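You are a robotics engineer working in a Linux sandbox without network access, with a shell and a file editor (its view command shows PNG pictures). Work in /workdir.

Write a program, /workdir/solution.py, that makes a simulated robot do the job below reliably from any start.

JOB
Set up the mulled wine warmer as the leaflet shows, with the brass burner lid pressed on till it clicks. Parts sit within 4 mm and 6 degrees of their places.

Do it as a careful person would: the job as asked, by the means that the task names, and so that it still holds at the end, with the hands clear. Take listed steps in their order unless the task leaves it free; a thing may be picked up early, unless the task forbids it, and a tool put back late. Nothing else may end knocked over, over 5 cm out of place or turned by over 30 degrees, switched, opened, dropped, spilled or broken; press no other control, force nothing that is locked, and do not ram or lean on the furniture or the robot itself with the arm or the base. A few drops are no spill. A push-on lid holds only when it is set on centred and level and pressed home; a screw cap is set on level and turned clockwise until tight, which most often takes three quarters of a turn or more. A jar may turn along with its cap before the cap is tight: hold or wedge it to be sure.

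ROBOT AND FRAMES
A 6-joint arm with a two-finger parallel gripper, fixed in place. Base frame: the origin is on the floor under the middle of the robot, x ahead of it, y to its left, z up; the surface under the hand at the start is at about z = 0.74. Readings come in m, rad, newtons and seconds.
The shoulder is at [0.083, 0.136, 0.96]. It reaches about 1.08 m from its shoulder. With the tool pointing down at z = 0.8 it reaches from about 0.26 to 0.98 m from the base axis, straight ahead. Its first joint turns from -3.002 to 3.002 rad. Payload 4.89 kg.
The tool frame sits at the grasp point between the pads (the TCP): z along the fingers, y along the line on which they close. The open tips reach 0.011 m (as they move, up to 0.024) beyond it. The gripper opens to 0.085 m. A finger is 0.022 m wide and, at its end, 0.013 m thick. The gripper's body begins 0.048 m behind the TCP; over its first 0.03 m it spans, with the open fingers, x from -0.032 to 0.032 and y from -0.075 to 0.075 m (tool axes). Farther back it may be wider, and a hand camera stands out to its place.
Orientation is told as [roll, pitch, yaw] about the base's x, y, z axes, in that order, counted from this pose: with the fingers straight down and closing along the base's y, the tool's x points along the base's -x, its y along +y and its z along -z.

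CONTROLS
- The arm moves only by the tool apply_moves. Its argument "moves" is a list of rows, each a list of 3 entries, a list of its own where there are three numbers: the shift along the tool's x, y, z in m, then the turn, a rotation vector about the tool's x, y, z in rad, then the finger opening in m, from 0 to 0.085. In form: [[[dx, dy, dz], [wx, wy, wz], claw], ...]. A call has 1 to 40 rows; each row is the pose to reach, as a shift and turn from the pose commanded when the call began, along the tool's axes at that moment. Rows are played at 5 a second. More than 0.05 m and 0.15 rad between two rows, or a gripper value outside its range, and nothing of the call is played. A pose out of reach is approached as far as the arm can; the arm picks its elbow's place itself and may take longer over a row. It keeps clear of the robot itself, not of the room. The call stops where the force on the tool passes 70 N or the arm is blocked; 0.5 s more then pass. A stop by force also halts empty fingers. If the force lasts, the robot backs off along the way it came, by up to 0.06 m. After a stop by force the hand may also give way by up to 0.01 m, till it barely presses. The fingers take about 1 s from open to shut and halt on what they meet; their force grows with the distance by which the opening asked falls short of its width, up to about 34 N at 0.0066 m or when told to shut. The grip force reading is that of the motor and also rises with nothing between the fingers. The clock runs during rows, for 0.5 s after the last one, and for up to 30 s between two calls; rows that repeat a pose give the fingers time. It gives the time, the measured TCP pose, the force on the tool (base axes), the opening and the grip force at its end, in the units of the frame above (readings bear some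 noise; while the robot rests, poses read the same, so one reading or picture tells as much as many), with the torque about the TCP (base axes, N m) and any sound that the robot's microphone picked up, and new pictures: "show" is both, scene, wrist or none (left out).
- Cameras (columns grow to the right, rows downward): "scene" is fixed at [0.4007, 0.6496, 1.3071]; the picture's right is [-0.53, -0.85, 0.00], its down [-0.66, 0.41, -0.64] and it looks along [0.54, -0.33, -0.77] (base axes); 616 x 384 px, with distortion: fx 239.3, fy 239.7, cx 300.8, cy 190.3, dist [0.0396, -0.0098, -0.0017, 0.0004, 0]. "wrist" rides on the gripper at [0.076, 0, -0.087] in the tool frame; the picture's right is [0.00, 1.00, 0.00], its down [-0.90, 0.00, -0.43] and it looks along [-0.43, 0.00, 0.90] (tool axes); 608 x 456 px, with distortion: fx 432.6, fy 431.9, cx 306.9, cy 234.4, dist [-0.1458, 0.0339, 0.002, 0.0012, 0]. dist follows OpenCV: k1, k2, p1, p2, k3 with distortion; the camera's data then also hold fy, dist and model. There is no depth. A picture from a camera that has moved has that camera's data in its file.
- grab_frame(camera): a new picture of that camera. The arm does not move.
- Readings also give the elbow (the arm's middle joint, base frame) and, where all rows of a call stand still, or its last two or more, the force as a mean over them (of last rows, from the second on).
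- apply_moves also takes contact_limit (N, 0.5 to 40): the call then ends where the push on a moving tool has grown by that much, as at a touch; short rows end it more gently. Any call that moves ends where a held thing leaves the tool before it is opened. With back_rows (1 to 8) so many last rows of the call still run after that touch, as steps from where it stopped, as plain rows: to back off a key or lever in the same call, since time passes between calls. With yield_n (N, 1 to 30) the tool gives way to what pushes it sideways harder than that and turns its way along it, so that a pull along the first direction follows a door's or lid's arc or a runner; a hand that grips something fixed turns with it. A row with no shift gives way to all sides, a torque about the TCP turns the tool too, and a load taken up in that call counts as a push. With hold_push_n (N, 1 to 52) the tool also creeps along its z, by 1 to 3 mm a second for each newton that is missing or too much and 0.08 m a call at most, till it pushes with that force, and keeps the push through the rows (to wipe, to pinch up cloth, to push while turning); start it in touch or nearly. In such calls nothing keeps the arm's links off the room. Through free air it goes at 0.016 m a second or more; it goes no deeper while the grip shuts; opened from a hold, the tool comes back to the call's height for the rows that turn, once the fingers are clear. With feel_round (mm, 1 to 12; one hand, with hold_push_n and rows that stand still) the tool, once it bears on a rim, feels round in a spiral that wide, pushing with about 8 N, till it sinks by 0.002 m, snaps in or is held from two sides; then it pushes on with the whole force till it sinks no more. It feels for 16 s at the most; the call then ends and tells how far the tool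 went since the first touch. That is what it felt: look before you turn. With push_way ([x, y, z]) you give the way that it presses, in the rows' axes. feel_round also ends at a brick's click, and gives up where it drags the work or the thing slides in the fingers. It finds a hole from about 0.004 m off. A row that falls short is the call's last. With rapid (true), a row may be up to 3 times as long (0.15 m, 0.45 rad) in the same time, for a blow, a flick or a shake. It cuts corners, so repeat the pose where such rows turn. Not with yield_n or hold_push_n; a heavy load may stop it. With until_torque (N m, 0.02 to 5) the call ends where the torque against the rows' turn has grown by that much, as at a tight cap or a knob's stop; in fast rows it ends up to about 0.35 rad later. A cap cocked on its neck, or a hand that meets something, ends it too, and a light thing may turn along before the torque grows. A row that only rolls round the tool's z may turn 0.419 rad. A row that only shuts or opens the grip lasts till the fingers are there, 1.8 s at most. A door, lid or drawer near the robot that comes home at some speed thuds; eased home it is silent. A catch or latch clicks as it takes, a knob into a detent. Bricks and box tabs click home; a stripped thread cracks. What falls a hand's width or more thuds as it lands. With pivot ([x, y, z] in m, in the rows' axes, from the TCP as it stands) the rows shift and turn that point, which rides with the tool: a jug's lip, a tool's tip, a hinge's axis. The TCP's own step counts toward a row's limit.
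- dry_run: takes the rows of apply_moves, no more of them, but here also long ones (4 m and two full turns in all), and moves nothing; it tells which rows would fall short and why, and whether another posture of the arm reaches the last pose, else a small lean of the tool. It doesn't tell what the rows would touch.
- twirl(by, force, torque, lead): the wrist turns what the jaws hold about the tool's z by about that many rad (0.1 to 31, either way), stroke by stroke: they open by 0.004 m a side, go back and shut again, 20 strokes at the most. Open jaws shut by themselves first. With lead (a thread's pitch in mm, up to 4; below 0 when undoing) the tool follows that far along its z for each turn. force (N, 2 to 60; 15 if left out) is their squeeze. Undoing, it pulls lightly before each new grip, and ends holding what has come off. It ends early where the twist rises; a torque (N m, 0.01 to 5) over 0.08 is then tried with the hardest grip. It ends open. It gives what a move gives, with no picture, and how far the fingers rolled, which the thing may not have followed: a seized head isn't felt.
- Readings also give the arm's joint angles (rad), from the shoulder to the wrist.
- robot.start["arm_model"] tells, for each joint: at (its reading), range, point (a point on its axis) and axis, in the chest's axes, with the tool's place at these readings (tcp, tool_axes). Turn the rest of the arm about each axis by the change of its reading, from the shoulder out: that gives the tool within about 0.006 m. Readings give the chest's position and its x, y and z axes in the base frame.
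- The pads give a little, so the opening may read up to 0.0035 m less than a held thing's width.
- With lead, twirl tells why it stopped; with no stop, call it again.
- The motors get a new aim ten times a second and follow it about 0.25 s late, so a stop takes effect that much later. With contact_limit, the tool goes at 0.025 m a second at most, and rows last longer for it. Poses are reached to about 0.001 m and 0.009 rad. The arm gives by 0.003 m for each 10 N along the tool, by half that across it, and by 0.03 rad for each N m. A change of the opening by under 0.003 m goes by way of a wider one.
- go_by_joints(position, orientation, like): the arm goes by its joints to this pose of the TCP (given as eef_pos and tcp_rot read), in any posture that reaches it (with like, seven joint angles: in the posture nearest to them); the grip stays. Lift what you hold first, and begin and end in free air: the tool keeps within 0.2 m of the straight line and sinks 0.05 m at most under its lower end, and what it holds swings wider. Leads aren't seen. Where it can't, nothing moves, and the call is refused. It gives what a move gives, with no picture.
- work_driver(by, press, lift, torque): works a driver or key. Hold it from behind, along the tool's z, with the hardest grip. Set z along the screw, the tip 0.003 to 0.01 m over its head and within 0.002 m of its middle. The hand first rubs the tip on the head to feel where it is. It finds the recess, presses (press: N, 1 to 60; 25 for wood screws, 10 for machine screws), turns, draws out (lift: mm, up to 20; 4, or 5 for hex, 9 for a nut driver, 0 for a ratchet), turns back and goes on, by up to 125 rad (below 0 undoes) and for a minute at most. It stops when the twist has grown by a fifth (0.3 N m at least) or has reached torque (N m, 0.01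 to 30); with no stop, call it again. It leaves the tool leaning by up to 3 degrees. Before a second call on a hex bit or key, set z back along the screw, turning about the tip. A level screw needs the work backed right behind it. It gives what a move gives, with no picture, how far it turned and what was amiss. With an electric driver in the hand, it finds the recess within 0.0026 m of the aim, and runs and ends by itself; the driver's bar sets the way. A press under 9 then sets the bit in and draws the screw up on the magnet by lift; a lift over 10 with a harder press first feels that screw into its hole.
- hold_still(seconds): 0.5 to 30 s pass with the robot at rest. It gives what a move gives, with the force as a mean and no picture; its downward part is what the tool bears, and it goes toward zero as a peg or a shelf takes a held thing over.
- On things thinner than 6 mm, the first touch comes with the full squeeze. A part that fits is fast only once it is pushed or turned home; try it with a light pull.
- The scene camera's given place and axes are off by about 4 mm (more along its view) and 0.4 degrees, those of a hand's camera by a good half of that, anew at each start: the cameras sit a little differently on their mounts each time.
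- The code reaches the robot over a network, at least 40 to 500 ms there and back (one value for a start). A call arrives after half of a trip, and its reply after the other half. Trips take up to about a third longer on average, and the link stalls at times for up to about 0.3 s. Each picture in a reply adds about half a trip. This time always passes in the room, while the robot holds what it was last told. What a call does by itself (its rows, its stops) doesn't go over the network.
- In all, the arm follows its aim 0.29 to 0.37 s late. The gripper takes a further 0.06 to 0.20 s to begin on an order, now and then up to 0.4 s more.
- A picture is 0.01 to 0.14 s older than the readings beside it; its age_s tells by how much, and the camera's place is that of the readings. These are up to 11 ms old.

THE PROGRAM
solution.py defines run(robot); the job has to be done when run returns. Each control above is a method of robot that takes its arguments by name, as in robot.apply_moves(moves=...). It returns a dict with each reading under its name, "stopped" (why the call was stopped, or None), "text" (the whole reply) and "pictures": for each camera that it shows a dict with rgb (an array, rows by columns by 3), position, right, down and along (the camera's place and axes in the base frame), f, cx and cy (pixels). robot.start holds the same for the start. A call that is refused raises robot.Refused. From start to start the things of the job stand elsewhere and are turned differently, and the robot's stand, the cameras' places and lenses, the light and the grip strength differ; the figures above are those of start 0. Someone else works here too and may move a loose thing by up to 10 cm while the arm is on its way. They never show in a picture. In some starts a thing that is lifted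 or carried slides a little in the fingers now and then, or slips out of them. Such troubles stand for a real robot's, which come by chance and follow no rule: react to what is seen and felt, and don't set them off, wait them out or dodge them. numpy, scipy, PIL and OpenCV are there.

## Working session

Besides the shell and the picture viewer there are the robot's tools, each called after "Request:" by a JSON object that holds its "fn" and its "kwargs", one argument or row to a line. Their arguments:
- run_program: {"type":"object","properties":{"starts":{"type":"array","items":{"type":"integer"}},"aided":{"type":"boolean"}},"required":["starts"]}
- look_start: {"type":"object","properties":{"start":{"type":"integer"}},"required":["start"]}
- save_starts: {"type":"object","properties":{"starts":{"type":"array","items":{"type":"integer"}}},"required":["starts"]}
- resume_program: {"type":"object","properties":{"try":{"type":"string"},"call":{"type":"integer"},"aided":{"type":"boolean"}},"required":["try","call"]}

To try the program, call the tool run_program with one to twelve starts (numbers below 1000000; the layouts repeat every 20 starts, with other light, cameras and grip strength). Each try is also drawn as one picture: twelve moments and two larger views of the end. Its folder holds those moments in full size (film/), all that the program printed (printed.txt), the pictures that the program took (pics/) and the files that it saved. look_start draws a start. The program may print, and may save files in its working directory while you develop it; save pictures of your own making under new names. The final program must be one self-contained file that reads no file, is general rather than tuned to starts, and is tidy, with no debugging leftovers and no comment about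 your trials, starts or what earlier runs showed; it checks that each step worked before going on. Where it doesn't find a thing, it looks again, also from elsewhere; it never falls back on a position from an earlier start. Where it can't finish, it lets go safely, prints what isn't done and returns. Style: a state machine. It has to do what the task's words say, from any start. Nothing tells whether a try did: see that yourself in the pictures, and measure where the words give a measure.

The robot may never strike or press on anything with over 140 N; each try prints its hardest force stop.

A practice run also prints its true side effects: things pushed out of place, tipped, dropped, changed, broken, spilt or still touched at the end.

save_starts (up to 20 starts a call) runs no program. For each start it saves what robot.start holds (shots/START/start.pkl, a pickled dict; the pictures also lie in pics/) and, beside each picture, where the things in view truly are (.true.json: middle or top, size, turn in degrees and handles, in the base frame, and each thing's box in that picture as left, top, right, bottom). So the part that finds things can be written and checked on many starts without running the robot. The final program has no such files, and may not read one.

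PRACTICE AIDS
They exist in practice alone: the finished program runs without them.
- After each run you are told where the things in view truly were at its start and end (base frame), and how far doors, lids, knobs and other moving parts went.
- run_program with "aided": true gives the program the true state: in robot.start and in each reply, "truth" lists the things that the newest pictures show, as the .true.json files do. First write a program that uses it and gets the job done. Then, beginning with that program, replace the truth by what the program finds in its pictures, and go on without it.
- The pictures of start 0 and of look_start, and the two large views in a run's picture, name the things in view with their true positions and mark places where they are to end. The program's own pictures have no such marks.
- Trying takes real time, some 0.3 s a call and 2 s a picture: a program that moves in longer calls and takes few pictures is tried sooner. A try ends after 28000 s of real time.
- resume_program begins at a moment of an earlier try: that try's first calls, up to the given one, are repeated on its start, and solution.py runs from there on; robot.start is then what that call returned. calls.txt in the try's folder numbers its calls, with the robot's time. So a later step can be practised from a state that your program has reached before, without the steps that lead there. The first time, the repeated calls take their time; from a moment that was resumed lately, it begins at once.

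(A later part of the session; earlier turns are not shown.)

```bash
cd /workdir && cat src/g_job.py dev/tail.py
```

```text
# ---------------------------------------------------------------- the job

SURE = 0.7              # a score that tells a thing from others at a distance
SEEN = 0.55             # one that confirms it where it is expected
HIGH = 1.16             # from here the hand surveys the table
FAR, NEAR = 0.19, 0.065  # from this far back the hand looks at a part before it grasps it
IN_HAND = (0.001, 0.0002, 0.003, 0.003, 0.04, 0.01)
HANGING = (0.003, 0.003, 0.003, 0.04, 0.04, 0.04)
IN_PLACE = (0.005, 0.005, 1e-5, 1e-5, 1e-5, 0.003)
CLOSING_IN = (20, 13, 8, 5, 3, 2, 2)


class Trouble(Exception):
    """A step went wrong; the machine goes on in the given state."""

    def __init__(self, what, state):
        super().__init__(what)
        self.state = state


class Job:
    """The state machine. Each state is a method that returns the next state."""

    TROUBLES = 8        # for each step

    def __init__(self, robot):
        self.robot = robot
        self.arm = Arm(robot)
        self.mount = np.zeros(6)
        self.poses = {}         # where things were seen last
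        self.built = []         # the parts that are in their places
        self.held = None        # the held part's pose in the tool's frame
        self.past_load = None   # a view in that frame, with what the part hides marked
        self.hand = None        # the pose that the hand is making for
        self.target = None      # and that for the held part
        self.area = None        # the outline of what is known to be table
        self.failed = []        # poses of the hand that were tried for this part in vain
        self.troubles = 0

    @property
    def step(self):
        return STEPS[len(self.built)]

    def run(self):
        state = self.get_ready
        while state:
            try:
                state = state()
            except (Trouble, self.robot.Refused) as trouble:
                print(f"{trouble}.")
                self.troubles += 1
                state = getattr(trouble, "state", self.back_off) if self.troubles <= self.TROUBLES else self.give_up

    # ------------------------------------------------------------ seeing and moving

    def look(self):
        picture = self.robot.grab_frame(camera="wrist")["pictures"]["wrist"]
        return View(picture, self.mount, self.arm.pose, self.arm.opening)

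    def room(self, *left_out):
        return Room({name: pose for name, pose in self.poses.items() if name not in left_out})

    def load(self):
        return [] if self.held is None else bodies(self.step.part, self.held)

    def moved_freely(self, done):
        """Checks a move through free air."""
        if self.held is not None and self.arm.opening < self.step.width * 0.5:
            self.held = None
            raise Trouble(f"The {self.step.part} slipped out of the fingers", self.recover)
        if not done:
            raise Trouble("The arm didn't get where it was sent", self.back_off)

    def travel(self, goal):
        room = self.room() if self.held is None else self.room(self.step.part)
        lowest = TABLE if "leaflet" in self.poses else 1.12
        gap, poses = room.route(self.arm.aim, within_reach(goal), max(self.arm.claw, self.arm.opening),
                                self.load(), lowest)
        self.moved_freely(self.arm.play(poses + poses[-1:]))

    def look_from(self, goal):
        self.travel(goal)
        return self.look()

    def over_stand(self, z):
        """The hand over the stand, its camera clear of the forks."""
        middle = place(self.poses["stand"])
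        yaw = arm_bearing(middle)
        return hand_at([*middle[:2], z], yaw + wrap(yaw_of(self.poses["stand"]) + np.pi / 2 - yaw, np.pi))

    @staticmethod
    def lookouts(middle, turns, lean=0.22):
        """Poses from which the camera looks all round a point."""
        point = middle * min(1.0, 0.6 / apart(middle, 0 * UP))
        return [hand_at([*point[:2], HIGH], bearing(point) + np.radians(by), lean) for by in turns]

    def free_for(self, name):
        """Tells of places on the table whether a thing could stand there."""
        def allowed(spots):
            free = apart(spots, ARM_AXIS) < 1.15
            if "stand" in self.poses:
                free &= apart(spots, place(self.poses["stand"])) < 0.75
            for other, pose in self.poses.items():
                x, y, _ = np.moveaxis(apply(inverse(pose), spots), -1, 0)
                if other == "leaflet":
                    free &= (other == name) | (y < 0) | (abs(x + 0.134) > 0.22)
                elif other != name and name != "stand":
                    free &= np.hypot(x, y) > 0.035
            return free
        return allowed

    def find(self, name, views):
        facing = place(self.poses["stand"]) if name == "leaflet" else None
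        return best_of(sightings_in(views, SHAPES[name], self.free_for(name), facing), SURE + 0.05)

    def seek(self, name, views, lookouts):
        """Finds a thing in the views, or else from one lookout after another."""
        lookouts, doubted = list(lookouts), []
        while True:
            found = self.find(name, views)
            if found and found.score >= SURE:
                self.poses[name] = found.pose
                return True
            if found and found.score > 0.4 and len(doubted) < 4 and "stand" in self.poses \
                    and all(apart(place(found.pose), spot) > 0.02 for spot in doubted):
                doubted.append(place(found.pose))
                views = [self.look_from(self.lookout_toward(doubted[-1]))]
            elif lookouts:
                views = [self.look_from(lookouts.pop(0))]
            else:
                return False

    def lookout_toward(self, spot):
        """A pose for a better look at a doubtful spot, which stays near the stand."""
        middle = place(self.poses["stand"])
        way = bearing(spot - middle)
        point = middle + heading(way) * np.clip(apart(spot, middle) - 0.12, 0.0, 0.32)
        return hand_at([*point[:2], 1.08], way)

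    # ------------------------------------------------------------ states

    def get_ready(self):
        self.arm.unfold()
        return self.survey

    def survey(self):
        """Finds the stand, gauges the hand's camera on it, and finds all the rest."""
        self.poses.clear()
        scene = View(self.robot.grab_frame(camera="scene")["pictures"]["scene"])
        if not self.seek("stand", [scene], self.lookouts(place(self.arm.pose), (0, 60, 120, -60, -120))):
            raise Trouble("The stand wasn't found", self.survey)
        middle = place(self.poses["stand"])
        views = [self.look_from(pose) for pose in self.lookouts(middle, (70, 20, -30, -80, -130))]
        found = best_of((found for view in views[1:] if (found := self.find("stand", [view]))), 0.85)
        if not found or found.score < SEEN:
            raise Trouble("The stand isn't where it seemed to be", self.survey)
        self.poses["stand"], = fit([(SHAPES["stand"], found.pose, views)], ON_TABLE, (9, 6, 4, 3, 2), self.mount)
        middle = place(self.poses["stand"])
        more = self.lookouts(middle, (-100, -50, 0, 50, 100, 150), 0.4) + self.lookouts(middle, (150, 50, -50, -150), 0)
        for name in ("leaflet", "kettle", "cup", "lid", "basket", "loaf", "cradle"):
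            self.seek(name, views, more)
        near = [self.look_from(hand_at([*middle[:2], 1.0], bearing(middle) + by)) for by in (-1.6, 1.4)]
        stand, = fit([(SHAPES["stand"], self.poses["stand"], views + near)], ON_TABLE, (5, 4, 3, 2, 2), self.mount)
        if min(agreement(view, SHAPES["stand"], stand)[0] for view in near) < SURE:
            raise Trouble("The stand has moved", self.survey)
        self.poses["stand"] = stand
        self.area = cv2.convexHull(np.float32([place(pose)[:2] for pose in self.poses.values()]))
        self.troubles = 0
        return self.approach

    def search(self):
        """Looks again for a part that isn't where it was."""
        name, middle = self.step.part, place(self.poses["stand"])
        last = self.poses.pop(name, None)
        lookouts = self.lookouts(middle, (20, -30, -80, -130, 70, 120)) + self.lookouts(middle, (150, 50, -50, -150), 0)
        if last is not None:
            lookouts.insert(0, hand_at([*place(last)[:2], 1.1], arm_bearing(place(last))))
        self.arm.grip(OPEN)
        if not self.seek(name, [self.look_from(lookouts[0])], lookouts[1:]):
            raise Trouble(f"The {name} wasn't found", self.search)
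        return self.approach

    def choose_grasp(self):
        step, room = self.step, self.room(self.step.part)
        best = (np.inf, None)
        for hand, cost in step.grasps(self.poses[step.part]):
            above = backed(hand, NEAR)
            cost += sum(np.abs(hand - other).max() < 0.2 for other in self.failed)
            if reachable(hand) and reachable(above) and cost + awkwardness(above, 1.0) < best[0]:
                load = bodies(step.part, inverse(hand) @ self.poses[step.part])
                coming = [backed(hand, by) for by in (0.0, 0.03, 0.11, 0.15, FAR)]
                leaving = [shifted(above, z * UP) for z in (0.0, 0.04, 0.08, 0.12)]
                gap = min([room.gap(within_reach(pose), step.wide) for pose in coming]
                          + [room.gap(within_reach(pose), step.wide, load) for pose in leaving])
                if gap > 0.002 and cost + awkwardness(above, gap) < best[0]:
                    best = (cost + awkwardness(above, gap), hand)
        if best[1] is None:
            raise Trouble(f"There is no room to grasp the {step.part}", self.search)
        return best[1]

    def follow(self, view, earlier=()):
        """Finds the part afresh in a near view; tells whether it is still where it was."""
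        name = self.step.part
        found = best_of(sightings_near(view, SHAPES[name], self.poses[name]), SURE)
        if found.score < SEEN:
            raise Trouble(f"The {name} isn't where it was", self.search)
        stayed = travelled(name, self.poses[name], found.pose) < (0.003 if earlier else 0.012)
        self.poses[name] = settle(SHAPES[name], found.pose, [view, *earlier]).pose if stayed else found.pose
        return stayed

    def approach(self):
        """Brings the open hand just over the part, checking twice where the part is."""
        step = self.step
        if step.part not in self.poses:
            return self.search
        self.arm.claw = OPEN
        self.hand = self.choose_grasp()
        grasp = inverse(self.poses[step.part]) @ self.hand
        view = self.look_from(backed(self.hand, FAR))
        if not self.follow(view):
            raise Trouble(f"The {step.part} has moved", self.approach)
        self.arm.claw = step.wide
        self.moved_freely(self.arm.move(backed(self.poses[step.part] @ grasp, NEAR)))
        if not self.follow(self.look(), [view]):
            raise Trouble(f"The {step.part} has moved", self.approach)
        self.hand = self.poses[step.part] @ grasp
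        return self.grasp

    def grasp(self):
        """Lowers the fingers round the part, shuts them and lifts it a little."""
        step, arm = self.step, self.arm
        if not arm.land(self.hand, step=0.005, contact_limit=5):
            self.failed.append(self.hand)
            raise Trouble(f"The fingers didn't get round the {step.part}", self.back_off)
        found = settle(SHAPES[step.part], self.poses[step.part], [self.look()], ON_TABLE, CLOSING_IN)
        if found.score < 0.35 or travelled(step.part, self.poses[step.part], found.pose) > 0.003:
            raise Trouble(f"The {step.part} isn't between the fingers", self.back_off)
        arm.grip(0.0)
        if abs(arm.opening - step.width) > 0.003:
            arm.grip(step.wide)
            self.failed.append(self.hand)
            raise Trouble(f"The fingers didn't shut on the {step.part} as they should", self.back_off)
        self.held = inverse(arm.pose) @ self.poses[step.part]
        self.held[1, 3] -= place(inverse(arm.pose) @ self.hand)[1]
        self.moved_freely(arm.move(backed(arm.aim, NEAR), 0.013))
        self.gauge_hold(self.look())
        return self.carry

    def gauge_hold(self, view):
        """Looks whether the part has slid or swung in the fingers, and how far."""
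        name, near = self.step.part, view.from_hand()
        shape, spread = SHAPES[name], HANGING if name == "kettle" else IN_HAND
        found = settle(shape, self.held, [near], spread, (4, 3, 2, 2))
        if found.score < SURE:
            guesses = [nudge([0, 0, down, 0, swing, 0]) @ self.held for swing in (0, 0.2, -0.2) for down in (0, 0.008)]
            slid = best_of((settle(shape, guess, [near], spread, CLOSING_IN) for guess in guesses), SURE + 0.05)
            found = slid if slid.score > found.score + 0.1 else found
        if found.score > 0.4 and (name == "kettle" or offset_seen(near, shape, self.held, found.pose) > 3.5):
            self.held = found.pose
        self.poses[name] = view.hand @ self.held
        view.block(bodies(name, self.poses[name]))
        self.past_load = near

    def vantages(self, name):
        """Poses of the laden hand from which the camera sees a thing past the load, the best first."""
        view, points = self.past_load, apply(self.poses[name], SHAPES[name].corners)
        rated = []
        for rise in max(0.09, 0.2 - self.step.level) + np.array([0.0, 0.08, 0.16]):
            for shift in grid(0.2, 0.04):
                hand = shifted(self.placing_hand(rise), shift)
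                if reachable(hand):
                    seen = view.index(view.project(points, hand @ view.pose))[2].mean()
                    rated.append((seen - rise - np.linalg.norm(shift), hand))
        return [hand for _, hand in sorted(rated, key=lambda pair: -pair[0])]

    def seat_pose(self):
        """Where the part belongs: on the middle of its base, turned like the stand."""
        stand = self.poses["stand"]
        x, y, _ = apply(inverse(stand), place(self.poses[self.step.base]))
        return stand @ rigid([x, 0.0 if self.step.part == "cradle" else y, self.step.level])

    def choose_turn(self):
        """The part on its seat, turned so as to leave the hand most room; None if there is too little."""
        step = self.step
        around, under = self.room(step.part, *self.built), self.room(step.part)
        best = (np.inf, None)
        for yaw in step.turns:
            target = self.seat_pose() @ level(0 * UP, yaw)
            hand = target @ inverse(self.held)
            gap = min(under.gap(hand, None), *(around.gap(shifted(hand, z * UP), step.loose) for z in (0, 0.04, 0.08)))
            upright = step.part != "lid" or hand[2, 2] < -np.cos(0.1)
            if gap > 0.006 and upright and reachable(hand) and awkwardness(hand, gap) < best[0]:
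                best = (awkwardness(hand, gap), target)
        return best[1]

    def choose_spot(self):
        """The part on a free spot of the table where it is easy to grasp anew."""
        step, room, middle = self.step, self.room(self.step.part), place(self.poses["stand"])
        best = (np.inf, None)
        for spot in middle + np.vstack([circle(radius, 0.0, 24) for radius in (0.17, 0.23, 0.29)]):
            if cv2.pointPolygonTest(self.area, tuple(spot[:2]), True) < 0:
                continue
            for yaw in np.arange(6) * np.pi / 3:
                target = level(spot, yaw)
                hand = target @ inverse(self.held)
                gap = room.gap(hand, step.wide, self.load()) - 0.02
                cost = awkwardness(hand, gap) + apart(spot, middle) + max(0.0, 10 * (stretch(hand) - 0.85))
                if cost < best[0]:
                    best = (cost, target)
        return best[1]

    def placing_hand(self, rise=0.0):
        return shifted(self.target @ inverse(self.held), rise * UP)

    def carry(self):
        """Carries the part to a point beside and over its seat, and looks at both."""
        self.target = self.choose_turn()
        if self.target is None:
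            return self.put_down
        base = self.step.base
        view = self.look_from(self.vantages(base)[0])
        self.gauge_hold(view)
        found = settle(SHAPES[base], self.poses[base], [view], IN_PLACE)
        if found.score < SEEN or travelled(base, self.poses[base], found.pose) > 0.004:
            raise Trouble(f"The {base} isn't where it was", self.relocate)
        self.poses[base] = shifted(self.poses[base], 0.6 * (place(found.pose) - place(self.poses[base])))
        return self.seat

    def put_down(self):
        """Sets the part on the table, to take a better hold of it."""
        self.set_aside()
        raise Trouble(f"The {self.step.part} needs a better hold", self.approach)

    def set_aside(self):
        self.target = self.choose_spot()
        self.gauge_hold(self.look_from(self.placing_hand(0.05)))
        if self.lower(0.008) > 0.005:
            self.arm.lift(0.03)
            raise Trouble(f"The {self.step.part} met something on the table", self.put_down)
        self.let_go()

    def lower(self, entry):
        """Lines the part up over its target and lowers it till it bears; gives how high it stayed."""
        self.moved_freely(self.arm.land(self.placing_hand(entry)))
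        self.arm.lift(-entry - 0.006, 0.0012, contact_limit=self.step.touch)
        self.moved_freely(True)
        return self.arm.pose[2, 3] - self.placing_hand()[2, 3]

    def let_go(self):
        self.poses[self.step.part] = self.target
        self.held = None
        self.arm.grip(self.step.loose)
        self.moved_freely(self.arm.lift(0.07))

    def relocate(self):
        """Finds the stand again, or the kettle if that hides it, and with it all that is built."""
        name, views = "kettle" if "kettle" in self.built else "stand", []
        for yaw in (-0.9, 0.0, 0.9):
            self.target = self.choose_turn() @ level(0.08 * UP, yaw)
            views.append(self.look_from(self.vantages(name)[0]))
            self.gauge_hold(views[-1])
        found = best_of((found for view in views for found in sightings_near(view, SHAPES[name], self.poses[name])), 0.85)
        found = settle(SHAPES[name], found.pose, views)
        if found.score < SEEN:
            raise Trouble(f"The {name} wasn't found", self.relocate)
        if travelled(name, self.poses[name], found.pose) < 0.003:
            return self.seat
        change = found.pose @ inverse(self.poses[name])
        for thing in ["stand", *self.built]:
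            self.poses[thing] = change @ self.poses[thing]
        return self.carry

    def seat(self):
        """Lowers the part into its seat; where it stays on the rim, tries again a little to each side."""
        step = self.step
        self.target = middle = self.choose_turn()
        if self.target is None:
            return self.put_down
        self.travel(self.placing_hand(step.entry + 0.04))
        self.moved_freely(self.arm.move(self.placing_hand(step.entry + 0.004), 0.013))
        for offset in step.probes:
            self.gauge_hold(self.look())
            self.target = middle @ offset
            short = self.lower(step.entry)
            if -0.0055 < short < (0.0048 if step.part == "lid" else 0.0035):
                return self.press if step.part == "lid" else self.check
            self.moved_freely(self.arm.lift(max(0.004, step.entry - short), 0.005))
        raise Trouble(f"The {step.part} didn't go into its seat", self.carry)

    def press(self):
        """Presses the lid home till it clicks."""
        arm = self.arm
        arm.heard = ""
        arm.play([arm.aim] * 15, hold_push_n=45)
        arm.unload()
        if not arm.heard:
            arm.lift(0.02, 0.005)
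            raise Trouble("The lid didn't click", self.carry)
        return self.check

    def check(self):
        """Lets go and looks whether the part sits where it belongs."""
        step, seat = self.step, self.target
        self.let_go()
        self.arm.claw = OPEN
        view = self.look_from(self.over_stand(max(0.96, seat[2, 3] + step.height + 0.15)))
        found = settle(SHAPES[step.part], seat, [view], ON_TABLE, (8, 5, 3, 2, 2))
        if found.score < 0.4:
            raise Trouble(f"The {step.part} isn't seen in its place", self.search)
        self.poses[step.part] = found.pose
        if travelled(step.part, self.seat_pose(), found.pose) > 0.004:
            raise Trouble(f"The {step.part} sits askew", self.approach)
        self.built.append(step.part)
        self.failed.clear()
        self.troubles = 0
        return self.approach if len(self.built) < len(STEPS) else self.finish

    def back_off(self):
        self.arm.move(within_reach(backed(self.arm.aim, NEAR)), 0.013, contact_limit=15)
        return self.survey if self.area is None else self.approach if self.held is None else self.carry

    def recover(self):
        self.poses[self.step.part] = level([*place(self.arm.pose)[:2], TABLE])
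        return self.search

    def finish(self):
        self.arm.lift(0.02)
        print("The mulled wine warmer is set up.")

    def give_up(self):
        """Puts down what the hand holds, clears the work and tells what is left to do."""
        try:
            if self.held is not None:
                self.set_aside()
            self.arm.lift(max(0.0, 1.05 - self.arm.aim[2, 3]), contact_limit=10)
        except (Trouble, self.robot.Refused) as trouble:
            print(f"{trouble}.")
        print("Not done: " + "; ".join(step.task for step in STEPS[len(self.built):]) + ".")


def run(robot):
    Job(robot).run()


# ======== development logging
import pickle, time, traceback
_LOG = open('log.txt', 'w', buffering=1)
def log(*a): print(*a, file=_LOG)
class _Spy:
    def __init__(s, robot): s._r = robot; s.start = robot.start; s.Refused = robot.Refused; s.truth = {}; s.n = 0; s.calls = 0; s.last_seen = {}; s.part = None
    def __getattr__(s, k):
        f = getattr(s._r, k)
        def g(**kw):
            o = f(**kw); s.calls += 1
            if k == 'grab_frame':
                for t in o.get('truth') or []:
                    was = s.last_seen.get(t['name']); s.last_seen[t['name']] = t
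                    if was and t['name'].split()[-1] != s.part and 'leaflet' not in t['name'] and np.abs(np.subtract(was['centre'], t['centre'])).max() > .0035: log('   NOTE moved', t['name'], was['centre'], t['centre'], t['tilt'])
                s.truth = {t['name'].split()[-1]: t for t in o.get('truth') or []}; s.last = o
            else:
                opts = {a: b for a, b in kw.items() if a != 'moves'}
                log(f"   #{s.calls} {k} n={len(kw.get('moves', []))} {opts or ''} t={o.get('time')} p={o.get('eef_pos')} r={o.get('tcp_rot')} F={o.get('mean force', o.get('ft_force'))} op={o.get('opening')}",
                    ('STOP ' + o['stopped'][:110]) if o.get('stopped') else '', ('HEARD ' + o['heard']) if o.get('heard') else '', 'SHORT ' + o['text'][max(0, o['text'].index('short') - 60):][:260].replace('\n', ' ') if 'short' in o.get('text', '') else '')
            return o
        return g
def _fmt(p): return f"{(place(p) * 1e3).round(1)} yaw {np.degrees(yaw_of(p)):.1f} tilt {np.degrees(tilt_of(p)):.1f}"
class DevJob(Job):
    def look(s):
        v = super().look(); r = s.robot; pic = dict(r.last['pictures']['wrist']); pic['rgb'] = cv2.imencode('.png', pic['rgb'][:, :, ::-1])[1]
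        pickle.dump(dict(pic=pic, hand=v.hand, truth=r.last.get('truth'), opening=s.arm.opening, mount=s.mount.copy(), poses=dict(s.poses), held=s.held, built=list(s.built)), open(f'snap_{r.calls:03d}.pkl', 'wb'))
        log(f'   #{r.calls} look'); return v
    def tr(s, n):
        t = s.robot.truth.get(n)
        return f" TRUE {t['centre'][:2]} foot {t['foot_top_z'][0]} yaw {t['yaw']} tilt {t['tilt']}" if t else ''
    def gauge_hold(s, view):
        old = s.held; super().gauge_hold(view); n = s.step.part
        log('   HELD', n, 'same' if s.held is old else 'NEW', (place(s.held) * 1e3).round(1), 'world', _fmt(s.poses[n]), s.tr(n))
    def follow(s, view, earlier=()):
        r = super().follow(view, earlier); n = s.step.part
        log('   FOLLOW', n, r, _fmt(s.poses[n]), s.tr(n)); return r
_best_of, _settle = best_of, settle
def settle(shape, pose, views, *a, **k):
    r = _settle(shape, pose, views, *a, **k)
    log('      settle', next(n for n, x in SHAPES.items() if x is shape), len(views), f'{r.score:.2f}', _fmt(r.pose)); return r
def _wrap(name):
    f = getattr(Job, name)
    def g(s, *a):
        log(f'== {name} {STEPS[min(len(s.built), 5)].part} call {s.robot.calls} cpu {time.process_time():.0f}')
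        s.robot.part = STEPS[min(len(s.built), 5)].part
        try: r = f(s, *a)
        except Trouble as t: log('!! TROUBLE', t); raise
        if name == 'survey': log('   mount', (s.mount * 1e3).round(1), {n: _fmt(p) for n, p in s.poses.items()})
        if name == 'check': log('   CHECKED', s.built[-1], _fmt(s.poses[s.built[-1]]), s.tr(s.built[-1]))
        return r
    setattr(DevJob, name, g)
for _n in [n for n in list(vars(Job))[list(vars(Job)).index('survey'):] if n in 'survey search approach grasp carry relocate seat press release check back_off recover finish give_up stand_up unfold put_down right_up'.split()]: _wrap(_n)
def run(robot):
    try: DevJob(_Spy(robot)).run()
    except Exception: log(traceback.format_exc()); raise
```

```bash
cd /workdir && cat dev/ed.py dev/ds.py dev/sm.py dev/inhand.py dev/v3.py lg.sh; ls dev runs | head -150
```

```text
def sub(f,a,b,cnt=1):
    f='/workdir/'+f;s=open(f).read(); assert a in s,(f,a); open(f,'w').write(s.replace(a,b,cnt))
def between(f,a,b,new):
    f='/workdir/'+f;s=open(f).read(); i=s.index(a); j=s.index(b,i) if b else len(s); open(f,'w').write(s[:i]+new+s[j:])
A,B,C,D,E_,F,G=['src/'+n+'.py' for n in 'a_base b_arm c_shapes d_vision e_finder f_plan g_job'.split()]
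T='dev/tail.py'
import sys,pickle,glob,time; sys.path.insert(0,'/workdir')
from mont import mont
for f in ('a_base','b_arm','c_shapes','d_vision','e_finder','f_plan','g_job'): exec(compile(open(f'/workdir/src/{f}.py').read(),f,'exec'))
def snap(run,n,mount=None):
    d=pickle.load(open(f'{run}/snap_{n}.pkl','rb'));pic=d['pic']
    if pic['rgb'].ndim<3: pic['rgb']=cv2.imdecode(pic['rgb'],1)[:,:,::-1]
    hand=d['hand'] if 'hand' in d else rigid(d['p'],d['R'])
    v=View(pic,mount,hand,d['opening']) if pic['f']>400 else View(pic)
    v.truth={t['name'].split()[-1]:t for t in d['truth'] or []}
    return v
def tpose(n,t):
    p=level(np.array([*t['centre'][:2],t['foot_top_z'][0]]),np.radians(t['yaw']))
    if n=='leaflet': p=p@rigid([.134,-.0965,0])
    return p
def truth(run):
    T={}
    for f in glob.glob(run+'/snap_*.pkl'):
        for t in pickle.load(open(f,'rb'))['truth']:
            if 'leaflet' in t['name'] and t['size'][0]!=.42: continue
            T[t['name'].split()[-1]]=t
    return {n:tpose(n,t) for n,t in T.items() if n in SHAPES}
def draw(v,items,S=2,crop=None):
    im=v.rgb[:,:,::-1].copy();e=cv2.morphologyEx(v.blocked,cv2.MORPH_GRADIENT,np.ones((2,2),np.uint8))>0;im[e]=(0,255,255)
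    im=cv2.resize(im,None,fx=S,fy=S,interpolation=cv2.INTER_CUBIC);al=[]
    for sh,p in items:
        _,px,nm,c=trace(v,sh,p);s=v.index(px)[2]
        if not s.any(): continue
        px,nm,c=px[s],nm[s],c[s];o,f=v.nearest_edges(px,nm,2,c);al.append(px)
        for q,g in zip((px+.5)*S-.5,f&(abs(o)<1)): cv2.circle(im,(int(q[0]*16),int(q[1]*16)),int(9*S**.7),(0,200,0) if g else (255,0,255),-1,cv2.LINE_AA,4)
    if crop and al:
        u=np.vstack(al);lo=np.maximum((u.min(0)-crop)*S,0).astype(int);hi=((u.max(0)+crop)*S).astype(int);im=im[lo[1]:hi[1],lo[0]:hi[0]]
    return im
RUNS=[r for r in sorted(glob.glob('/workdir/runs/00[89]_*')) if not r.endswith('25')]
import sys,re,glob
for run in sorted(glob.glob('/workdir/runs/'+sys.argv[1]+'_*')):
    L=open(run+'/log.txt').read().split('\n');out=[];part=None;n=0;state=None;low=[]
    for i,l in enumerate(L):
        m=re.match(r'== (\w+) (\w+)',l)
        if m:
            if state=='seat' and n>1: out.append(f'{part}:{n}probes')
            state,part=m[1],m[2];n=0
        if state=='seat' and 'contact_limit' in l: n+=1
        if 'HELD' in l and 'NEW' in l and 'kettle' not in l: out.append(f'{part}:NEW')
        if l.startswith('!!'): out.append('['+l[11:45]+']')
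        if 'NOTE' in l: out.append(l.strip()[11:])
        if 'SHORT' in l: out.append('short')
        if re.search('HELD|FOLLOW|CHECKED',l):
            for k in range(i-1,i-4,-1):
                m=re.match(r' +settle (\w+) \d ([\d.]+)',L[k])
                if m and k==i-1 and float(m[2])<.6: low.append(f'{l.split()[0][0]}{m[1][:3]}{m[2][1:]}')
    print(run.split('_')[-1],' '.join(out),'| low:',' '.join(low))
exec(open('/workdir/dev/ds.py').read())
import os
def collect(pattern,name):
    """in-hand snaps of a part: (run, call, view, true held position (tool), first held estimate)"""
    out=[]
    for run in sorted(glob.glob('/workdir/runs/'+pattern)):
        first=None
        for f in sorted(glob.glob(run+'/snap_*.pkl')):
            d=pickle.load(open(f,'rb'))
            if d['held'] is None or STEPS[len(d['built'])].part!=name: first=None;continue
            n=f[-7:-4];v=snap(run,n,d['mount']);v.first=first is None
            if first is None: first=d['held']
            t=v.truth.get(name)
            if t is None: continue
            v.true_mid=apply(inverse(v.hand),np.array(t['centre']));v.size_z=t['size'][2];v.held0=first;v.held=d['held'];v.tag=run[-9:].replace('start','')+'/'+n;v.true_tilt=t['tilt']
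            v.off=v.true_mid-apply(first,UP*t['size'][2]/2)
            out.append(v)
    return out
if __name__=='__main__':
    name=sys.argv[2];V=collect(sys.argv[1],name);ims=[]
    V=[v for v in V if v.first or np.abs(v.off).max()>.002][:int(sys.argv[3])]
    for v in V:
        p=v.hand@(shifted(v.held0,v.off) if np.abs(v.off).max()>.002 else v.held0)
        print(v.tag,(v.off*1e3).round(1),'%.2f'%agreement(v,SHAPES[name],p)[0],end=' | ')
        y0=int(sys.argv[4]) if len(sys.argv)>4 else 170
        ims.append(draw(v,[(SHAPES[name],p)],2)[2*y0:2*y0+500,380:850])
    mont(ims,'/workdir/pics/v4.png',4)
exec(open('/workdir/dev/ds.py').read())
# usage: v3.py run call [call...]  : draws held part and stack
run='/workdir/runs/'+sys.argv[1]; ims=[]
for c in sys.argv[2:]:
    d=pickle.load(open(f'{run}/snap_{int(c):03d}.pkl','rb')); v=snap(run,f'{int(c):03d}',d['mount'])
    items=[]
    part=STEPS[min(5,len(d['built']))].part
    if d['held'] is not None: items.append((SHAPES[part],v.hand@d['held']))
    base='kettle' if 'kettle' in d['built'] else 'stand'
    if base in d['poses']: items.append((SHAPES[base],d['poses'][base]))
    ims.append(draw(v,items,1.25))
cv2.imwrite('/workdir/pics/v3.png',np.vstack([np.hstack(ims[i:i+2]+[ims[0]*0]*(2-len(ims[i:i+2]))) for i in range(0,len(ims),2)]) if len(ims)>1 else ims[0])
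#!/bin/sh
# usage: lg.sh run from_pattern nlines
sed -n "/$2/,\$p" /workdir/runs/$1/log.txt | grep -E "==|!!|HELD|FOLLOW|CHECKED|contact|hold_push|STOP|HEARD|SHORT|NOTE" | sed -E 's/the force on the tool changed.*//; s/apply_moves //; s/ cpu [0-9]+//; s/ r=\[[^]]*\]//; s/ +/ /g; s/\.0 / /g' | cut -c1-190 | head -${3:-40}
dev:
cal.pkl
cal.py
ds.py
ed.py
f1.py
f2.py
inhand.py
m1.py
m2.py
m3.py
m4.py
m5.py
meas.py
p1.pkl
pfit.py
sm.py
snapper.py
t1.py
t2.py
t3.py
t4.py
t5.py
t6.py
t7.py
tail.py
v1.py
v2.py
v3.py
v4.py

runs:
002_start4
003_start0
004_start0
005_start0
006_start12
007_start12
008_start20
008_start21
008_start22
008_start23
008_start24
008_start25
008_start26
008_start27
008_start28
008_start29
009_start30
009_start31
009_start32
009_start33
009_start34
009_start35
009_start36
009_start37
009_start38
009_start39
011_start0
011_start12
011_start13
011_start14
012_start0
012_start12
012_start13
012_start14
012_start25
013_start13
014_start25
015_start0
015_start13
015_start25
016_start0
017_start0
017_start1
017_start2
017_start25
017_start3
017_start4
017_start6
017_start7
```

Request:
{"fn": "run_program", "kwargs": {
  "starts": [8,9,10,11,12,14,15,16,17,18,19,5],
  "aided": true
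}}

```text
start 8: the program ran to its end; ended at 334 s after 177 calls; force stops 0; side effects: none; picture: runs/018_start8/film.png
truly, at the start (base frame, m): iron warmer stand middle [0.51, -0.363, 0.825], turned 142.0 degrees; fuel cup middle [0.463, -0.659, 0.757], turned 148.0 degrees; copper kettle middle [0.807, -0.331, 0.784], turned 34.0 degrees; spice basket middle [0.523, -0.727, 0.769], turned 101.0 degrees; sugar cradle middle [0.6, -0.545, 0.748], turned -105.0 degrees; sugar loaf middle [0.588, -0.775, 0.791], turned -93.0 degrees; brass burner lid middle [0.347, -0.563, 0.751], turned -138.0 degrees; palm knob middle [0.951, 0.11, 0.757], turned -45.0 degrees; brass stop sleeve middle [0.905, 0.177, 0.751], turned -135.0 degrees
truly, at the end (base frame, m): iron warmer stand middle [0.51, -0.363, 0.825], turned 142.0 degrees; copper kettle middle [0.511, -0.364, 0.857], turned -38.0 degrees; spice basket middle [0.512, -0.364, 0.846], turned 113.0 degrees; sugar cradle middle [0.511, -0.363, 0.902], turned -38.0 degrees; sugar loaf middle [0.511, -0.364, 0.947], turned -92.0 degrees
The kettle has moved.
The mulled wine warmer is set up.

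start 9: the program ran to its end; ended at 311 s after 164 calls; force stops 0; side effects: none; picture: runs/018_start9/film.png
truly, at the start (base frame, m): iron warmer stand middle [0.552, -0.411, 0.825], turned 126.0 degrees; fuel cup middle [0.382, -0.425, 0.757], turned -40.0 degrees; copper kettle middle [0.774, -0.317, 0.784], turned -141.0 degrees; spice basket middle [0.37, -0.85, 0.769], turned -162.0 degrees; sugar cradle middle [0.424, -0.649, 0.748], turned -118.0 degrees; sugar loaf middle [0.354, -0.572, 0.791], turned -12.0 degrees; brass burner lid middle [0.472, -0.766, 0.751], turned -36.0 degrees
truly, at the end (base frame, m): iron warmer stand middle [0.552, -0.411, 0.825], turned 126.0 degrees; fuel cup middle [0.551, -0.412, 0.767], turned 17.0 degrees; copper kettle middle [0.55, -0.411, 0.857], turned 126.0 degrees; spice basket middle [0.551, -0.412, 0.846], turned -145.0 degrees; sugar cradle middle [0.551, -0.411, 0.902], turned -54.0 degrees; sugar loaf middle [0.551, -0.412, 0.947], turned 35.0 degrees; brass burner lid middle [0.551, -0.412, 0.789], turned 24.0 degrees; leaflet middle [0.796, -0.623, 0.873], turned -131.0 degrees
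The mulled wine warmer is set up.

start 10: the program ran to its end; ended at 306 s after 170 calls; force stops 0; side effects: none; picture: runs/018_start10/film.png
truly, at the start (base frame, m): iron warmer stand middle [0.481, -0.387, 0.825], turned 129.0 degrees; fuel cup middle [0.349, -0.563, 0.757], turned 142.0 degrees; copper kettle middle [0.739, -0.286, 0.784], turned -142.0 degrees; spice basket middle [0.489, -0.581, 0.769], turned 64.0 degrees; sugar cradle middle [0.253, -0.521, 0.748], turned 46.0 degrees; sugar loaf middle [0.619, -0.522, 0.791], turned -16.0 degrees; brass burner lid middle [0.286, -0.688, 0.751], turned 9.0 degrees
truly, at the end (base frame, m): iron warmer stand middle [0.481, -0.387, 0.825], turned 129.0 degrees; copper kettle middle [0.482, -0.388, 0.857], turned 129.0 degrees; spice basket middle [0.482, -0.388, 0.846], turned 68.0 degrees; sugar cradle middle [0.483, -0.388, 0.902], turned 129.0 degrees; sugar loaf middle [0.483, -0.388, 0.947], turned -79.0 degrees
The mulled wine warmer is set up.

start 11: the program ran to its end; ended at 345 s after 190 calls; force stops 0; side effects: none; picture: runs/018_start11/film.png
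truly, at the start (base frame, m): iron warmer stand middle [0.5, -0.247, 0.825], turned 154.0 degrees; fuel cup middle [0.709, -0.248, 0.757], turned 58.0 degrees; copper kettle middle [0.778, -0.076, 0.784], turned -2.0 degrees; spice basket middle [0.405, -0.375, 0.769], turned 105.0 degrees; sugar cradle middle [0.439, -0.617, 0.748], turned -106.0 degrees; sugar loaf middle [0.542, -0.48, 0.791], turned -33.0 degrees; brass burner lid middle [0.672, -0.343, 0.751], turned -91.0 degrees
truly, at the end (base frame, m): iron warmer stand middle [0.5, -0.247, 0.825], turned 154.0 degrees; copper kettle middle [0.5, -0.247, 0.857], turned -27.0 degrees; spice basket middle [0.499, -0.247, 0.846], turned 148.0 degrees; sugar cradle middle [0.499, -0.247, 0.902], turned -26.0 degrees; sugar loaf middle [0.499, -0.247, 0.947], turned -25.0 degrees
The mulled wine warmer is set up.

start 12: the program ran to its end; ended at 309 s after 171 calls; force stops 0; side effects: none; picture: runs/018_start12/film.png
truly, at the start (base frame, m): iron warmer stand middle [0.596, 0.26, 0.825], turned -87.0 degrees; fuel cup middle [0.532, -0.082, 0.757], turned -64.0 degrees; copper kettle middle [0.55, 0.494, 0.784], turned 9.0 degrees; spice basket middle [0.646, -0.128, 0.769], turned -76.0 degrees; sugar cradle middle [0.44, 0.084, 0.748], turned -179.0 degrees; sugar loaf middle [0.636, 0.064, 0.791], turned 166.0 degrees; brass burner lid middle [0.472, 0.193, 0.751], turned 39.0 degrees
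truly, at the end (base frame, m): iron warmer stand middle [0.596, 0.26, 0.825], turned -87.0 degrees; fuel cup middle [0.595, 0.26, 0.767], turned 13.0 degrees; copper kettle middle [0.596, 0.259, 0.857], turned -86.0 degrees; spice basket middle [0.596, 0.259, 0.846], turned -2.0 degrees; sugar cradle middle [0.596, 0.259, 0.902], turned -87.0 degrees; sugar loaf middle [0.595, 0.26, 0.947], turned -149.0 degrees
The mulled wine warmer is set up.

start 14: the program ran to its end; ended at 416 s after 231 calls; force stops 0; side effects: none; picture: runs/018_start14/film.png
truly, at the start (base frame, m): iron warmer stand middle [0.47, -0.342, 0.825], turned 133.0 degrees; fuel cup middle [0.278, -0.586, 0.757], turned -168.0 degrees; copper kettle middle [0.69, -0.204, 0.784], turned 145.0 degrees; spice basket middle [0.432, -0.704, 0.769], turned 139.0 degrees; sugar cradle middle [0.449, -0.566, 0.748], turned -31.0 degrees; sugar loaf middle [0.336, -0.731, 0.791], turned 37.0 degrees; brass burner lid middle [0.556, -0.805, 0.751], turned 24.0 degrees
truly, at the end (base frame, m): iron warmer stand middle [0.47, -0.342, 0.825], turned 133.0 degrees; copper kettle middle [0.47, -0.342, 0.857], turned 134.0 degrees; spice basket middle [0.47, -0.341, 0.846], turned 116.0 degrees; sugar cradle middle [0.47, -0.343, 0.902], turned -47.0 degrees; sugar loaf middle [0.469, -0.344, 0.947], turned 59.0 degrees
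The cup slipped out of the fingers.
The lid needs a better hold.
The cradle slipped out of the fingers.
The loaf slipped out of the fingers.
The mulled wine warmer is set up.

start 15: the program ran to its end; ended at 429 s after 200 calls; force stops 0; side effects: none; picture: runs/018_start15/film.png
truly, at the start (base frame, m): iron warmer stand middle [0.474, 0.075, 0.825], turned 97.0 degrees; fuel cup middle [0.77, -0.22, 0.757], turned 55.0 degrees; copper kettle middle [0.621, 0.311, 0.784], turned -12.0 degrees; spice basket middle [0.506, -0.259, 0.769], turned 95.0 degrees; sugar cradle middle [0.626, -0.051, 0.748], turned 83.0 degrees; sugar loaf middle [0.653, -0.229, 0.791], turned -6.0 degrees; brass burner lid middle [0.457, -0.119, 0.751], turned -125.0 degrees; leaflet middle [0.946, 0.035, 0.873], turned -91.0 degrees
truly, at the end (base frame, m): iron warmer stand middle [0.474, 0.075, 0.825], turned 97.0 degrees; fuel cup middle [0.694, -0.321, 0.757], turned -121.0 degrees; copper kettle middle [0.621, 0.311, 0.784], turned -12.0 degrees; spice basket middle [0.506, -0.259, 0.769], turned 95.0 degrees; sugar cradle middle [0.626, -0.051, 0.748], turned 83.0 degrees; sugar loaf middle [0.653, -0.229, 0.791], turned -6.0 degrees; brass burner lid middle [0.457, -0.119, 0.751], turned -125.0 degrees
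The cup slipped out of the fingers.
The cup wasn't found.
The cup wasn't found.
The cup wasn't found.
The cup wasn't found.
The cup wasn't found.
The cup wasn't found.
The cup wasn't found.
The cup wasn't found.
Not done: the fuel cup in the stand's ring; the burner lid pressed onto the cup; the kettle in the forks; the spice basket in the kettle's ring; the sugar cradle across the kettle; the sugar loaf in the cradle.

start 16: the program ran to its end; ended at 601 s after 275 calls; force stops 0; side effects: none; picture: runs/018_start16/film.png
truly, at the start (base frame, m): iron warmer stand middle [0.531, 0.23, 0.825], turned -59.0 degrees; fuel cup middle [0.469, 0.064, 0.757], turned -118.0 degrees; copper kettle middle [0.691, 0.563, 0.784], turned 101.0 degrees; spice basket middle [0.698, 0.074, 0.769], turned 72.0 degrees; sugar cradle middle [0.696, 0.227, 0.748], turned -80.0 degrees; sugar loaf middle [0.445, -0.048, 0.791], turned 106.0 degrees; brass burner lid middle [0.615, -0.101, 0.751], turned 36.0 degrees
truly, at the end (base frame, m): iron warmer stand middle [0.531, 0.23, 0.825], turned -59.0 degrees; fuel cup middle [0.532, 0.23, 0.767], turned -95.0 degrees; copper kettle middle [0.531, 0.231, 0.857], turned 121.0 degrees; spice basket middle [0.708, 0.046, 0.76], turned 15.0 degrees; sugar cradle middle [0.696, 0.227, 0.748], turned -80.0 degrees; sugar loaf middle [0.445, -0.048, 0.791], turned 106.0 degrees
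The basket slipped out of the fingers.
The basket wasn't found.
The basket wasn't found.
The basket wasn't found.
The basket wasn't found.
The basket wasn't found.
The basket wasn't found.
The basket wasn't found.
The basket wasn't found.
Not done: the spice basket in the kettle's ring; the sugar cradle across the kettle; the sugar loaf in the cradle.

start 17: the program ran to its end; ended at 317 s after 161 calls; force stops 0; side effects: none; picture: runs/018_start17/film.png
truly, at the start (base frame, m): iron warmer stand middle [0.541, 0.097, 0.825], turned -140.0 degrees; fuel cup middle [0.735, 0.014, 0.757], turned -89.0 degrees; copper kettle middle [0.663, 0.419, 0.784], turned -163.0 degrees; spice basket middle [0.607, -0.166, 0.769], turned 119.0 degrees; sugar cradle middle [0.72, -0.332, 0.748], turned -44.0 degrees; sugar loaf middle [0.77, -0.074, 0.791], turned 14.0 degrees; brass burner lid middle [0.482, -0.077, 0.751], turned 71.0 degrees
truly, at the end (base frame, m): iron warmer stand middle [0.541, 0.097, 0.825], turned -140.0 degrees; fuel cup middle [0.542, 0.098, 0.767], turned -70.0 degrees; copper kettle middle [0.541, 0.097, 0.857], turned -141.0 degrees; spice basket middle [0.541, 0.097, 0.846], turned 149.0 degrees; sugar cradle middle [0.541, 0.098, 0.902], turned 39.0 degrees; sugar loaf middle [0.541, 0.098, 0.947], turned 36.0 degrees
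The mulled wine warmer is set up.

start 18: the program ran to its end; ended at 350 s after 172 calls; force stops 0; side effects: none; picture: runs/018_start18/film.png
truly, at the start (base frame, m): iron warmer stand middle [0.345, -0.419, 0.825], turned 151.0 degrees; fuel cup middle [0.457, -0.612, 0.757], turned 2.0 degrees; copper kettle middle [0.66, -0.259, 0.784], turned -67.0 degrees; spice basket middle [0.193, -0.664, 0.769], turned 160.0 degrees; sugar cradle middle [0.534, -0.489, 0.748], turned -129.0 degrees; sugar loaf middle [0.287, -0.795, 0.791], turned -106.0 degrees; brass burner lid middle [0.325, -0.613, 0.751], turned 174.0 degrees
truly, at the end (base frame, m): iron warmer stand middle [0.345, -0.419, 0.825], turned 151.0 degrees; copper kettle middle [0.345, -0.418, 0.857], turned -29.0 degrees; spice basket middle [0.344, -0.417, 0.846], turned 175.0 degrees; sugar cradle middle [0.345, -0.419, 0.902], turned -29.0 degrees; sugar loaf middle [0.345, -0.419, 0.947], turned -102.0 degrees
The mulled wine warmer is set up.

start 19: the program ran to its end; ended at 439 s after 176 calls; force stops 0; side effects: none; picture: runs/018_start19/film.png
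truly, at the start (base frame, m): iron warmer stand middle [0.498, 0.246, 0.825], turned -145.0 degrees; fuel cup middle [0.703, 0.32, 0.757], turned -131.0 degrees; copper kettle middle [0.579, 0.481, 0.784], turned -13.0 degrees; spice basket middle [0.621, 0.03, 0.769], turned 156.0 degrees; sugar cradle middle [0.647, -0.107, 0.748], turned 85.0 degrees; sugar loaf middle [0.707, 0.171, 0.791], turned 141.0 degrees; brass burner lid middle [0.698, 0.088, 0.751], turned -74.0 degrees
truly, at the end (base frame, m): iron warmer stand middle [0.498, 0.246, 0.825], turned -145.0 degrees; fuel cup middle [0.706, 0.458, 0.757], turned 173.0 degrees; copper kettle middle [0.579, 0.481, 0.784], turned -13.0 degrees; spice basket middle [0.621, 0.03, 0.769], turned 156.0 degrees; sugar cradle middle [0.647, -0.107, 0.748], turned 85.0 degrees; sugar loaf middle [0.707, 0.171, 0.791], turned 141.0 degrees; brass burner lid middle [0.698, 0.088, 0.751], turned -74.0 degrees
The cup isn't between the fingers.
The cup isn't between the fingers.
The cup slipped out of the fingers.
The cup wasn't found.
The cup wasn't found.
The cup wasn't found.
The cup wasn't found.
The cup wasn't found.
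The cup wasn't found.
Not done: the fuel cup in the stand's ring; the burner lid pressed onto the cup; the kettle in the forks; the spice basket in the kettle's ring; the sugar cradle across the kettle; the sugar loaf in the cradle.

start 5: the program ran to its end; ended at 324 s after 174 calls; force stops 0; side effects: none; picture: runs/018_start5/film.png
truly, at the start (base frame, m): iron warmer stand middle [0.291, -0.568, 0.825], turned -65.0 degrees; fuel cup middle [0.11, -0.388, 0.757], turned 154.0 degrees; copper kettle middle [0.56, -0.489, 0.784], turned -139.0 degrees; spice basket middle [0.099, -0.747, 0.769], turned 27.0 degrees; sugar cradle middle [0.025, -0.633, 0.748], turned 157.0 degrees; sugar loaf middle [-0.123, -0.765, 0.791], turned -18.0 degrees; brass burner lid middle [0.057, -0.504, 0.751], turned 77.0 degrees
truly, at the end (base frame, m): iron warmer stand middle [0.291, -0.568, 0.825], turned -65.0 degrees; fuel cup middle [0.291, -0.569, 0.767], turned 153.0 degrees; copper kettle middle [0.291, -0.567, 0.857], turned -65.0 degrees; spice basket middle [0.292, -0.566, 0.846], turned 37.0 degrees; sugar cradle middle [0.291, -0.567, 0.902], turned 115.0 degrees; sugar loaf middle [0.291, -0.567, 0.947], turned 22.0 degrees; brass burner lid middle [0.291, -0.569, 0.789], turned 69.0 degrees
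The cup isn't between the fingers.
The cup has moved.
The mulled wine warmer is set up.
```

```bash
cd /workdir && python3 dev/sm.py 018; for s in 14 15 16 19; do echo "--- $s"; grep -n -B7 -A3 "left the tool" runs/018_start$s/log.txt | grep -v settle | cut -c1-230; done
```

```text
start10  | low: 
start11 cup:NEW | low: Hcup.48 Hcup.56 Hcup.43 Hbas.45 Hbas.44
start12  | low: 
start14 [The cup slipped out of the fingers] [The lid needs a better hold] [The cradle slipped out of the fing] [The loaf slipped out of the finger] | low: Hbas.32
start15 [The cup slipped out of the fingers] [The cup wasn't found] [The cup wasn't found] [The cup wasn't found] [The cup wasn't found] [The cup wasn't found] [The cup wasn't found] [The cup wasn't found] [The cup wasn't found] | low: Hcup.00
start16 [The basket slipped out of the fing] [The basket wasn't found] [The basket wasn't found] [The basket wasn't found] [The basket wasn't found] [The basket wasn't found] [The basket wasn't found] [The basket wasn't found] [The basket wasn't found] | low: 
start17  | low: 
start18  | low: 
start19 [The cup isn't between the fingers] [The cup isn't between the fingers] [The cup slipped out of the fingers] [The cup wasn't found] [The cup wasn't found] [The cup wasn't found] [The cup wasn't found] [The cup wasn't found] [The cup wasn't found] | low: Hcup.35
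start5 [The cup isn't between the fingers] [The cup has moved] | low: Hket.55
start8 [The kettle has moved] | low: 
start9  | low: Hbas.37 Hbas.37
--- 14
61-   #26 apply_moves n=2  t=67.4 p=[0.278, -0.5861, 0.7758] r=[-0.008, -0.002, -1.325] F=[-0.24, 0.0, 0.02] op=0.0484   
62-   #27 apply_moves n=6  t=69.4 p=[0.2774, -0.5863, 0.8405] r=[-0.008, -0.002, -1.325] F=[0.4, -0.5, -0.2] op=0.0484   
63-   #28 look
65-   HELD cup same [-0.5  0.3 35.8] world [ 277.5 -586.9  804.7] yaw -0.6 tilt 0.0  TRUE [0.277, -0.586] foot 0.805 yaw -168.0 tilt 0
66-== carry cup call 28 cpu 30
67:   #29 apply_moves n=19  t=72.3 p=[0.2782, -0.5857, 1.0228] r=[-0.002, -0.002, -1.325] F=[-0.5, -0.9, -0.5] op=0.0 STOP stopped in row 8: the held thing left the tool; the commanded pose is now the measured one  
68-!! TROUBLE The cup slipped out of the fingers
69-== recover cup call 29 cpu 30
70-== search cup call 29 cpu 30
--
322-   FOLLOW cradle True [ 448.9 -566.5  740. ] yaw -31.2 tilt 0.0  TRUE [0.449, -0.566] foot 0.74 yaw -31.0 tilt 0
323-== grasp cradle call 164 cpu 46
324-   #165 apply_moves n=14 {'contact_limit': 5} t=305.5 p=[0.4486, -0.5673, 0.764] r=[0.004, -0.002, -0.536] F=[-0.2, 0.4, -0.4] op=0.0791   
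325-   #166 apply_moves n=2  t=306.6 p=[0.4492, -0.5662, 0.7652] r=[0.004, -0.002, -0.545] F=[0.0, 1.0, 0.3] op=0.0791   
326-   #167 look
328-   #168 apply_moves n=2  t=309.4 p=[0.4492, -0.5664, 0.7653] r=[0.003, 0.004, -0.546] F=[-0.23, -0.01, 0.03] op=0.0546   
329:   #169 apply_moves n=6  t=311.5 p=[0.4482, -0.5675, 0.8297] r=[0.002, 0.0, -0.546] F=[-0.5, 0.0, -0.1] op=0.0001 STOP stopped in row 6: the held thing left the tool; the commanded pose is now the measured one  
330-!! TROUBLE The cradle slipped out of the fingers
331-== recover cradle call 169 cpu 46
332-== search cradle call 169 cpu 46
--
397-   #202 apply_moves n=2  t=369.8 p=[0.3358, -0.7311, 0.8117] r=[0.002, 0.003, -1.281] F=[0.09, 0.3, -0.03] op=0.0398   
398-   #203 apply_moves n=6  t=371.8 p=[0.3358, -0.7309, 0.8776] r=[0.002, 0.003, -1.281] F=[0.3, -1.0, -1.6] op=0.0398   
399-   #204 look
401-   HELD loaf same [-0.2 -0.1 71.7] world [ 335.8 -730.9  805.9] yaw 1.4 tilt 0.0  TRUE [0.336, -0.731] foot 0.806 yaw 37.0 tilt 0
402-== carry loaf call 204 cpu 51
403:   #205 apply_moves n=18  t=374.2 p=[0.3345, -0.7297, 1.0267] r=[0.002, 0.002, -1.281] F=[-1.3, -1.1, -2.6] op=0.0003 STOP stopped in row 7: the held thing left the tool; the commanded pose is now the measured one  
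404-!! TROUBLE The loaf slipped out of the fingers
405-== recover loaf call 205 cpu 52
406-== search loaf call 205 cpu 52
--- 15
80-   HELD cup same [ 0.8 -0.1 35.4] world [ 769.6 -220.5  804.3] yaw -3.4 tilt 0.1  TRUE [0.694, -0.321] foot 0.74 yaw -121.0 tilt 180
81-== carry cup call 28 cpu 34
82:   #29 apply_moves n=21  t=79.9 p=[0.7702, -0.2211, 0.8393] r=[0.004, 0.002, -0.585] F=[-0.1, 0.4, -0.1] op=0.0 STOP stopped in row 1: the held thing left the tool; the commanded pose is now the measured one  
83-!! TROUBLE The cup slipped out of the fingers
84-== recover cup call 29 cpu 35
85-== search cup call 29 cpu 35
--- 16
--- 19
114-   HELD cup same [-0.5  0.1 35.2] world [704.  320.  803.6] yaw 9.1 tilt 0.0  TRUE [0.703, 0.32] foot 0.804 yaw -131.0 tilt 0
115-== carry cup call 46 cpu 35
116:   #47 apply_moves n=17  t=126.5 p=[0.703, 0.3183, 1.0097] r=[-0.002, 0.001, 0.421] F=[0.0, -0.3, -0.5] op=0.0001 STOP stopped in row 7: the held thing left the tool; the commanded pose is now the measured one  
117-!! TROUBLE The cup slipped out of the fingers
118-== recover cup call 47 cpu 36
119-== search cup call 47 cpu 36
```

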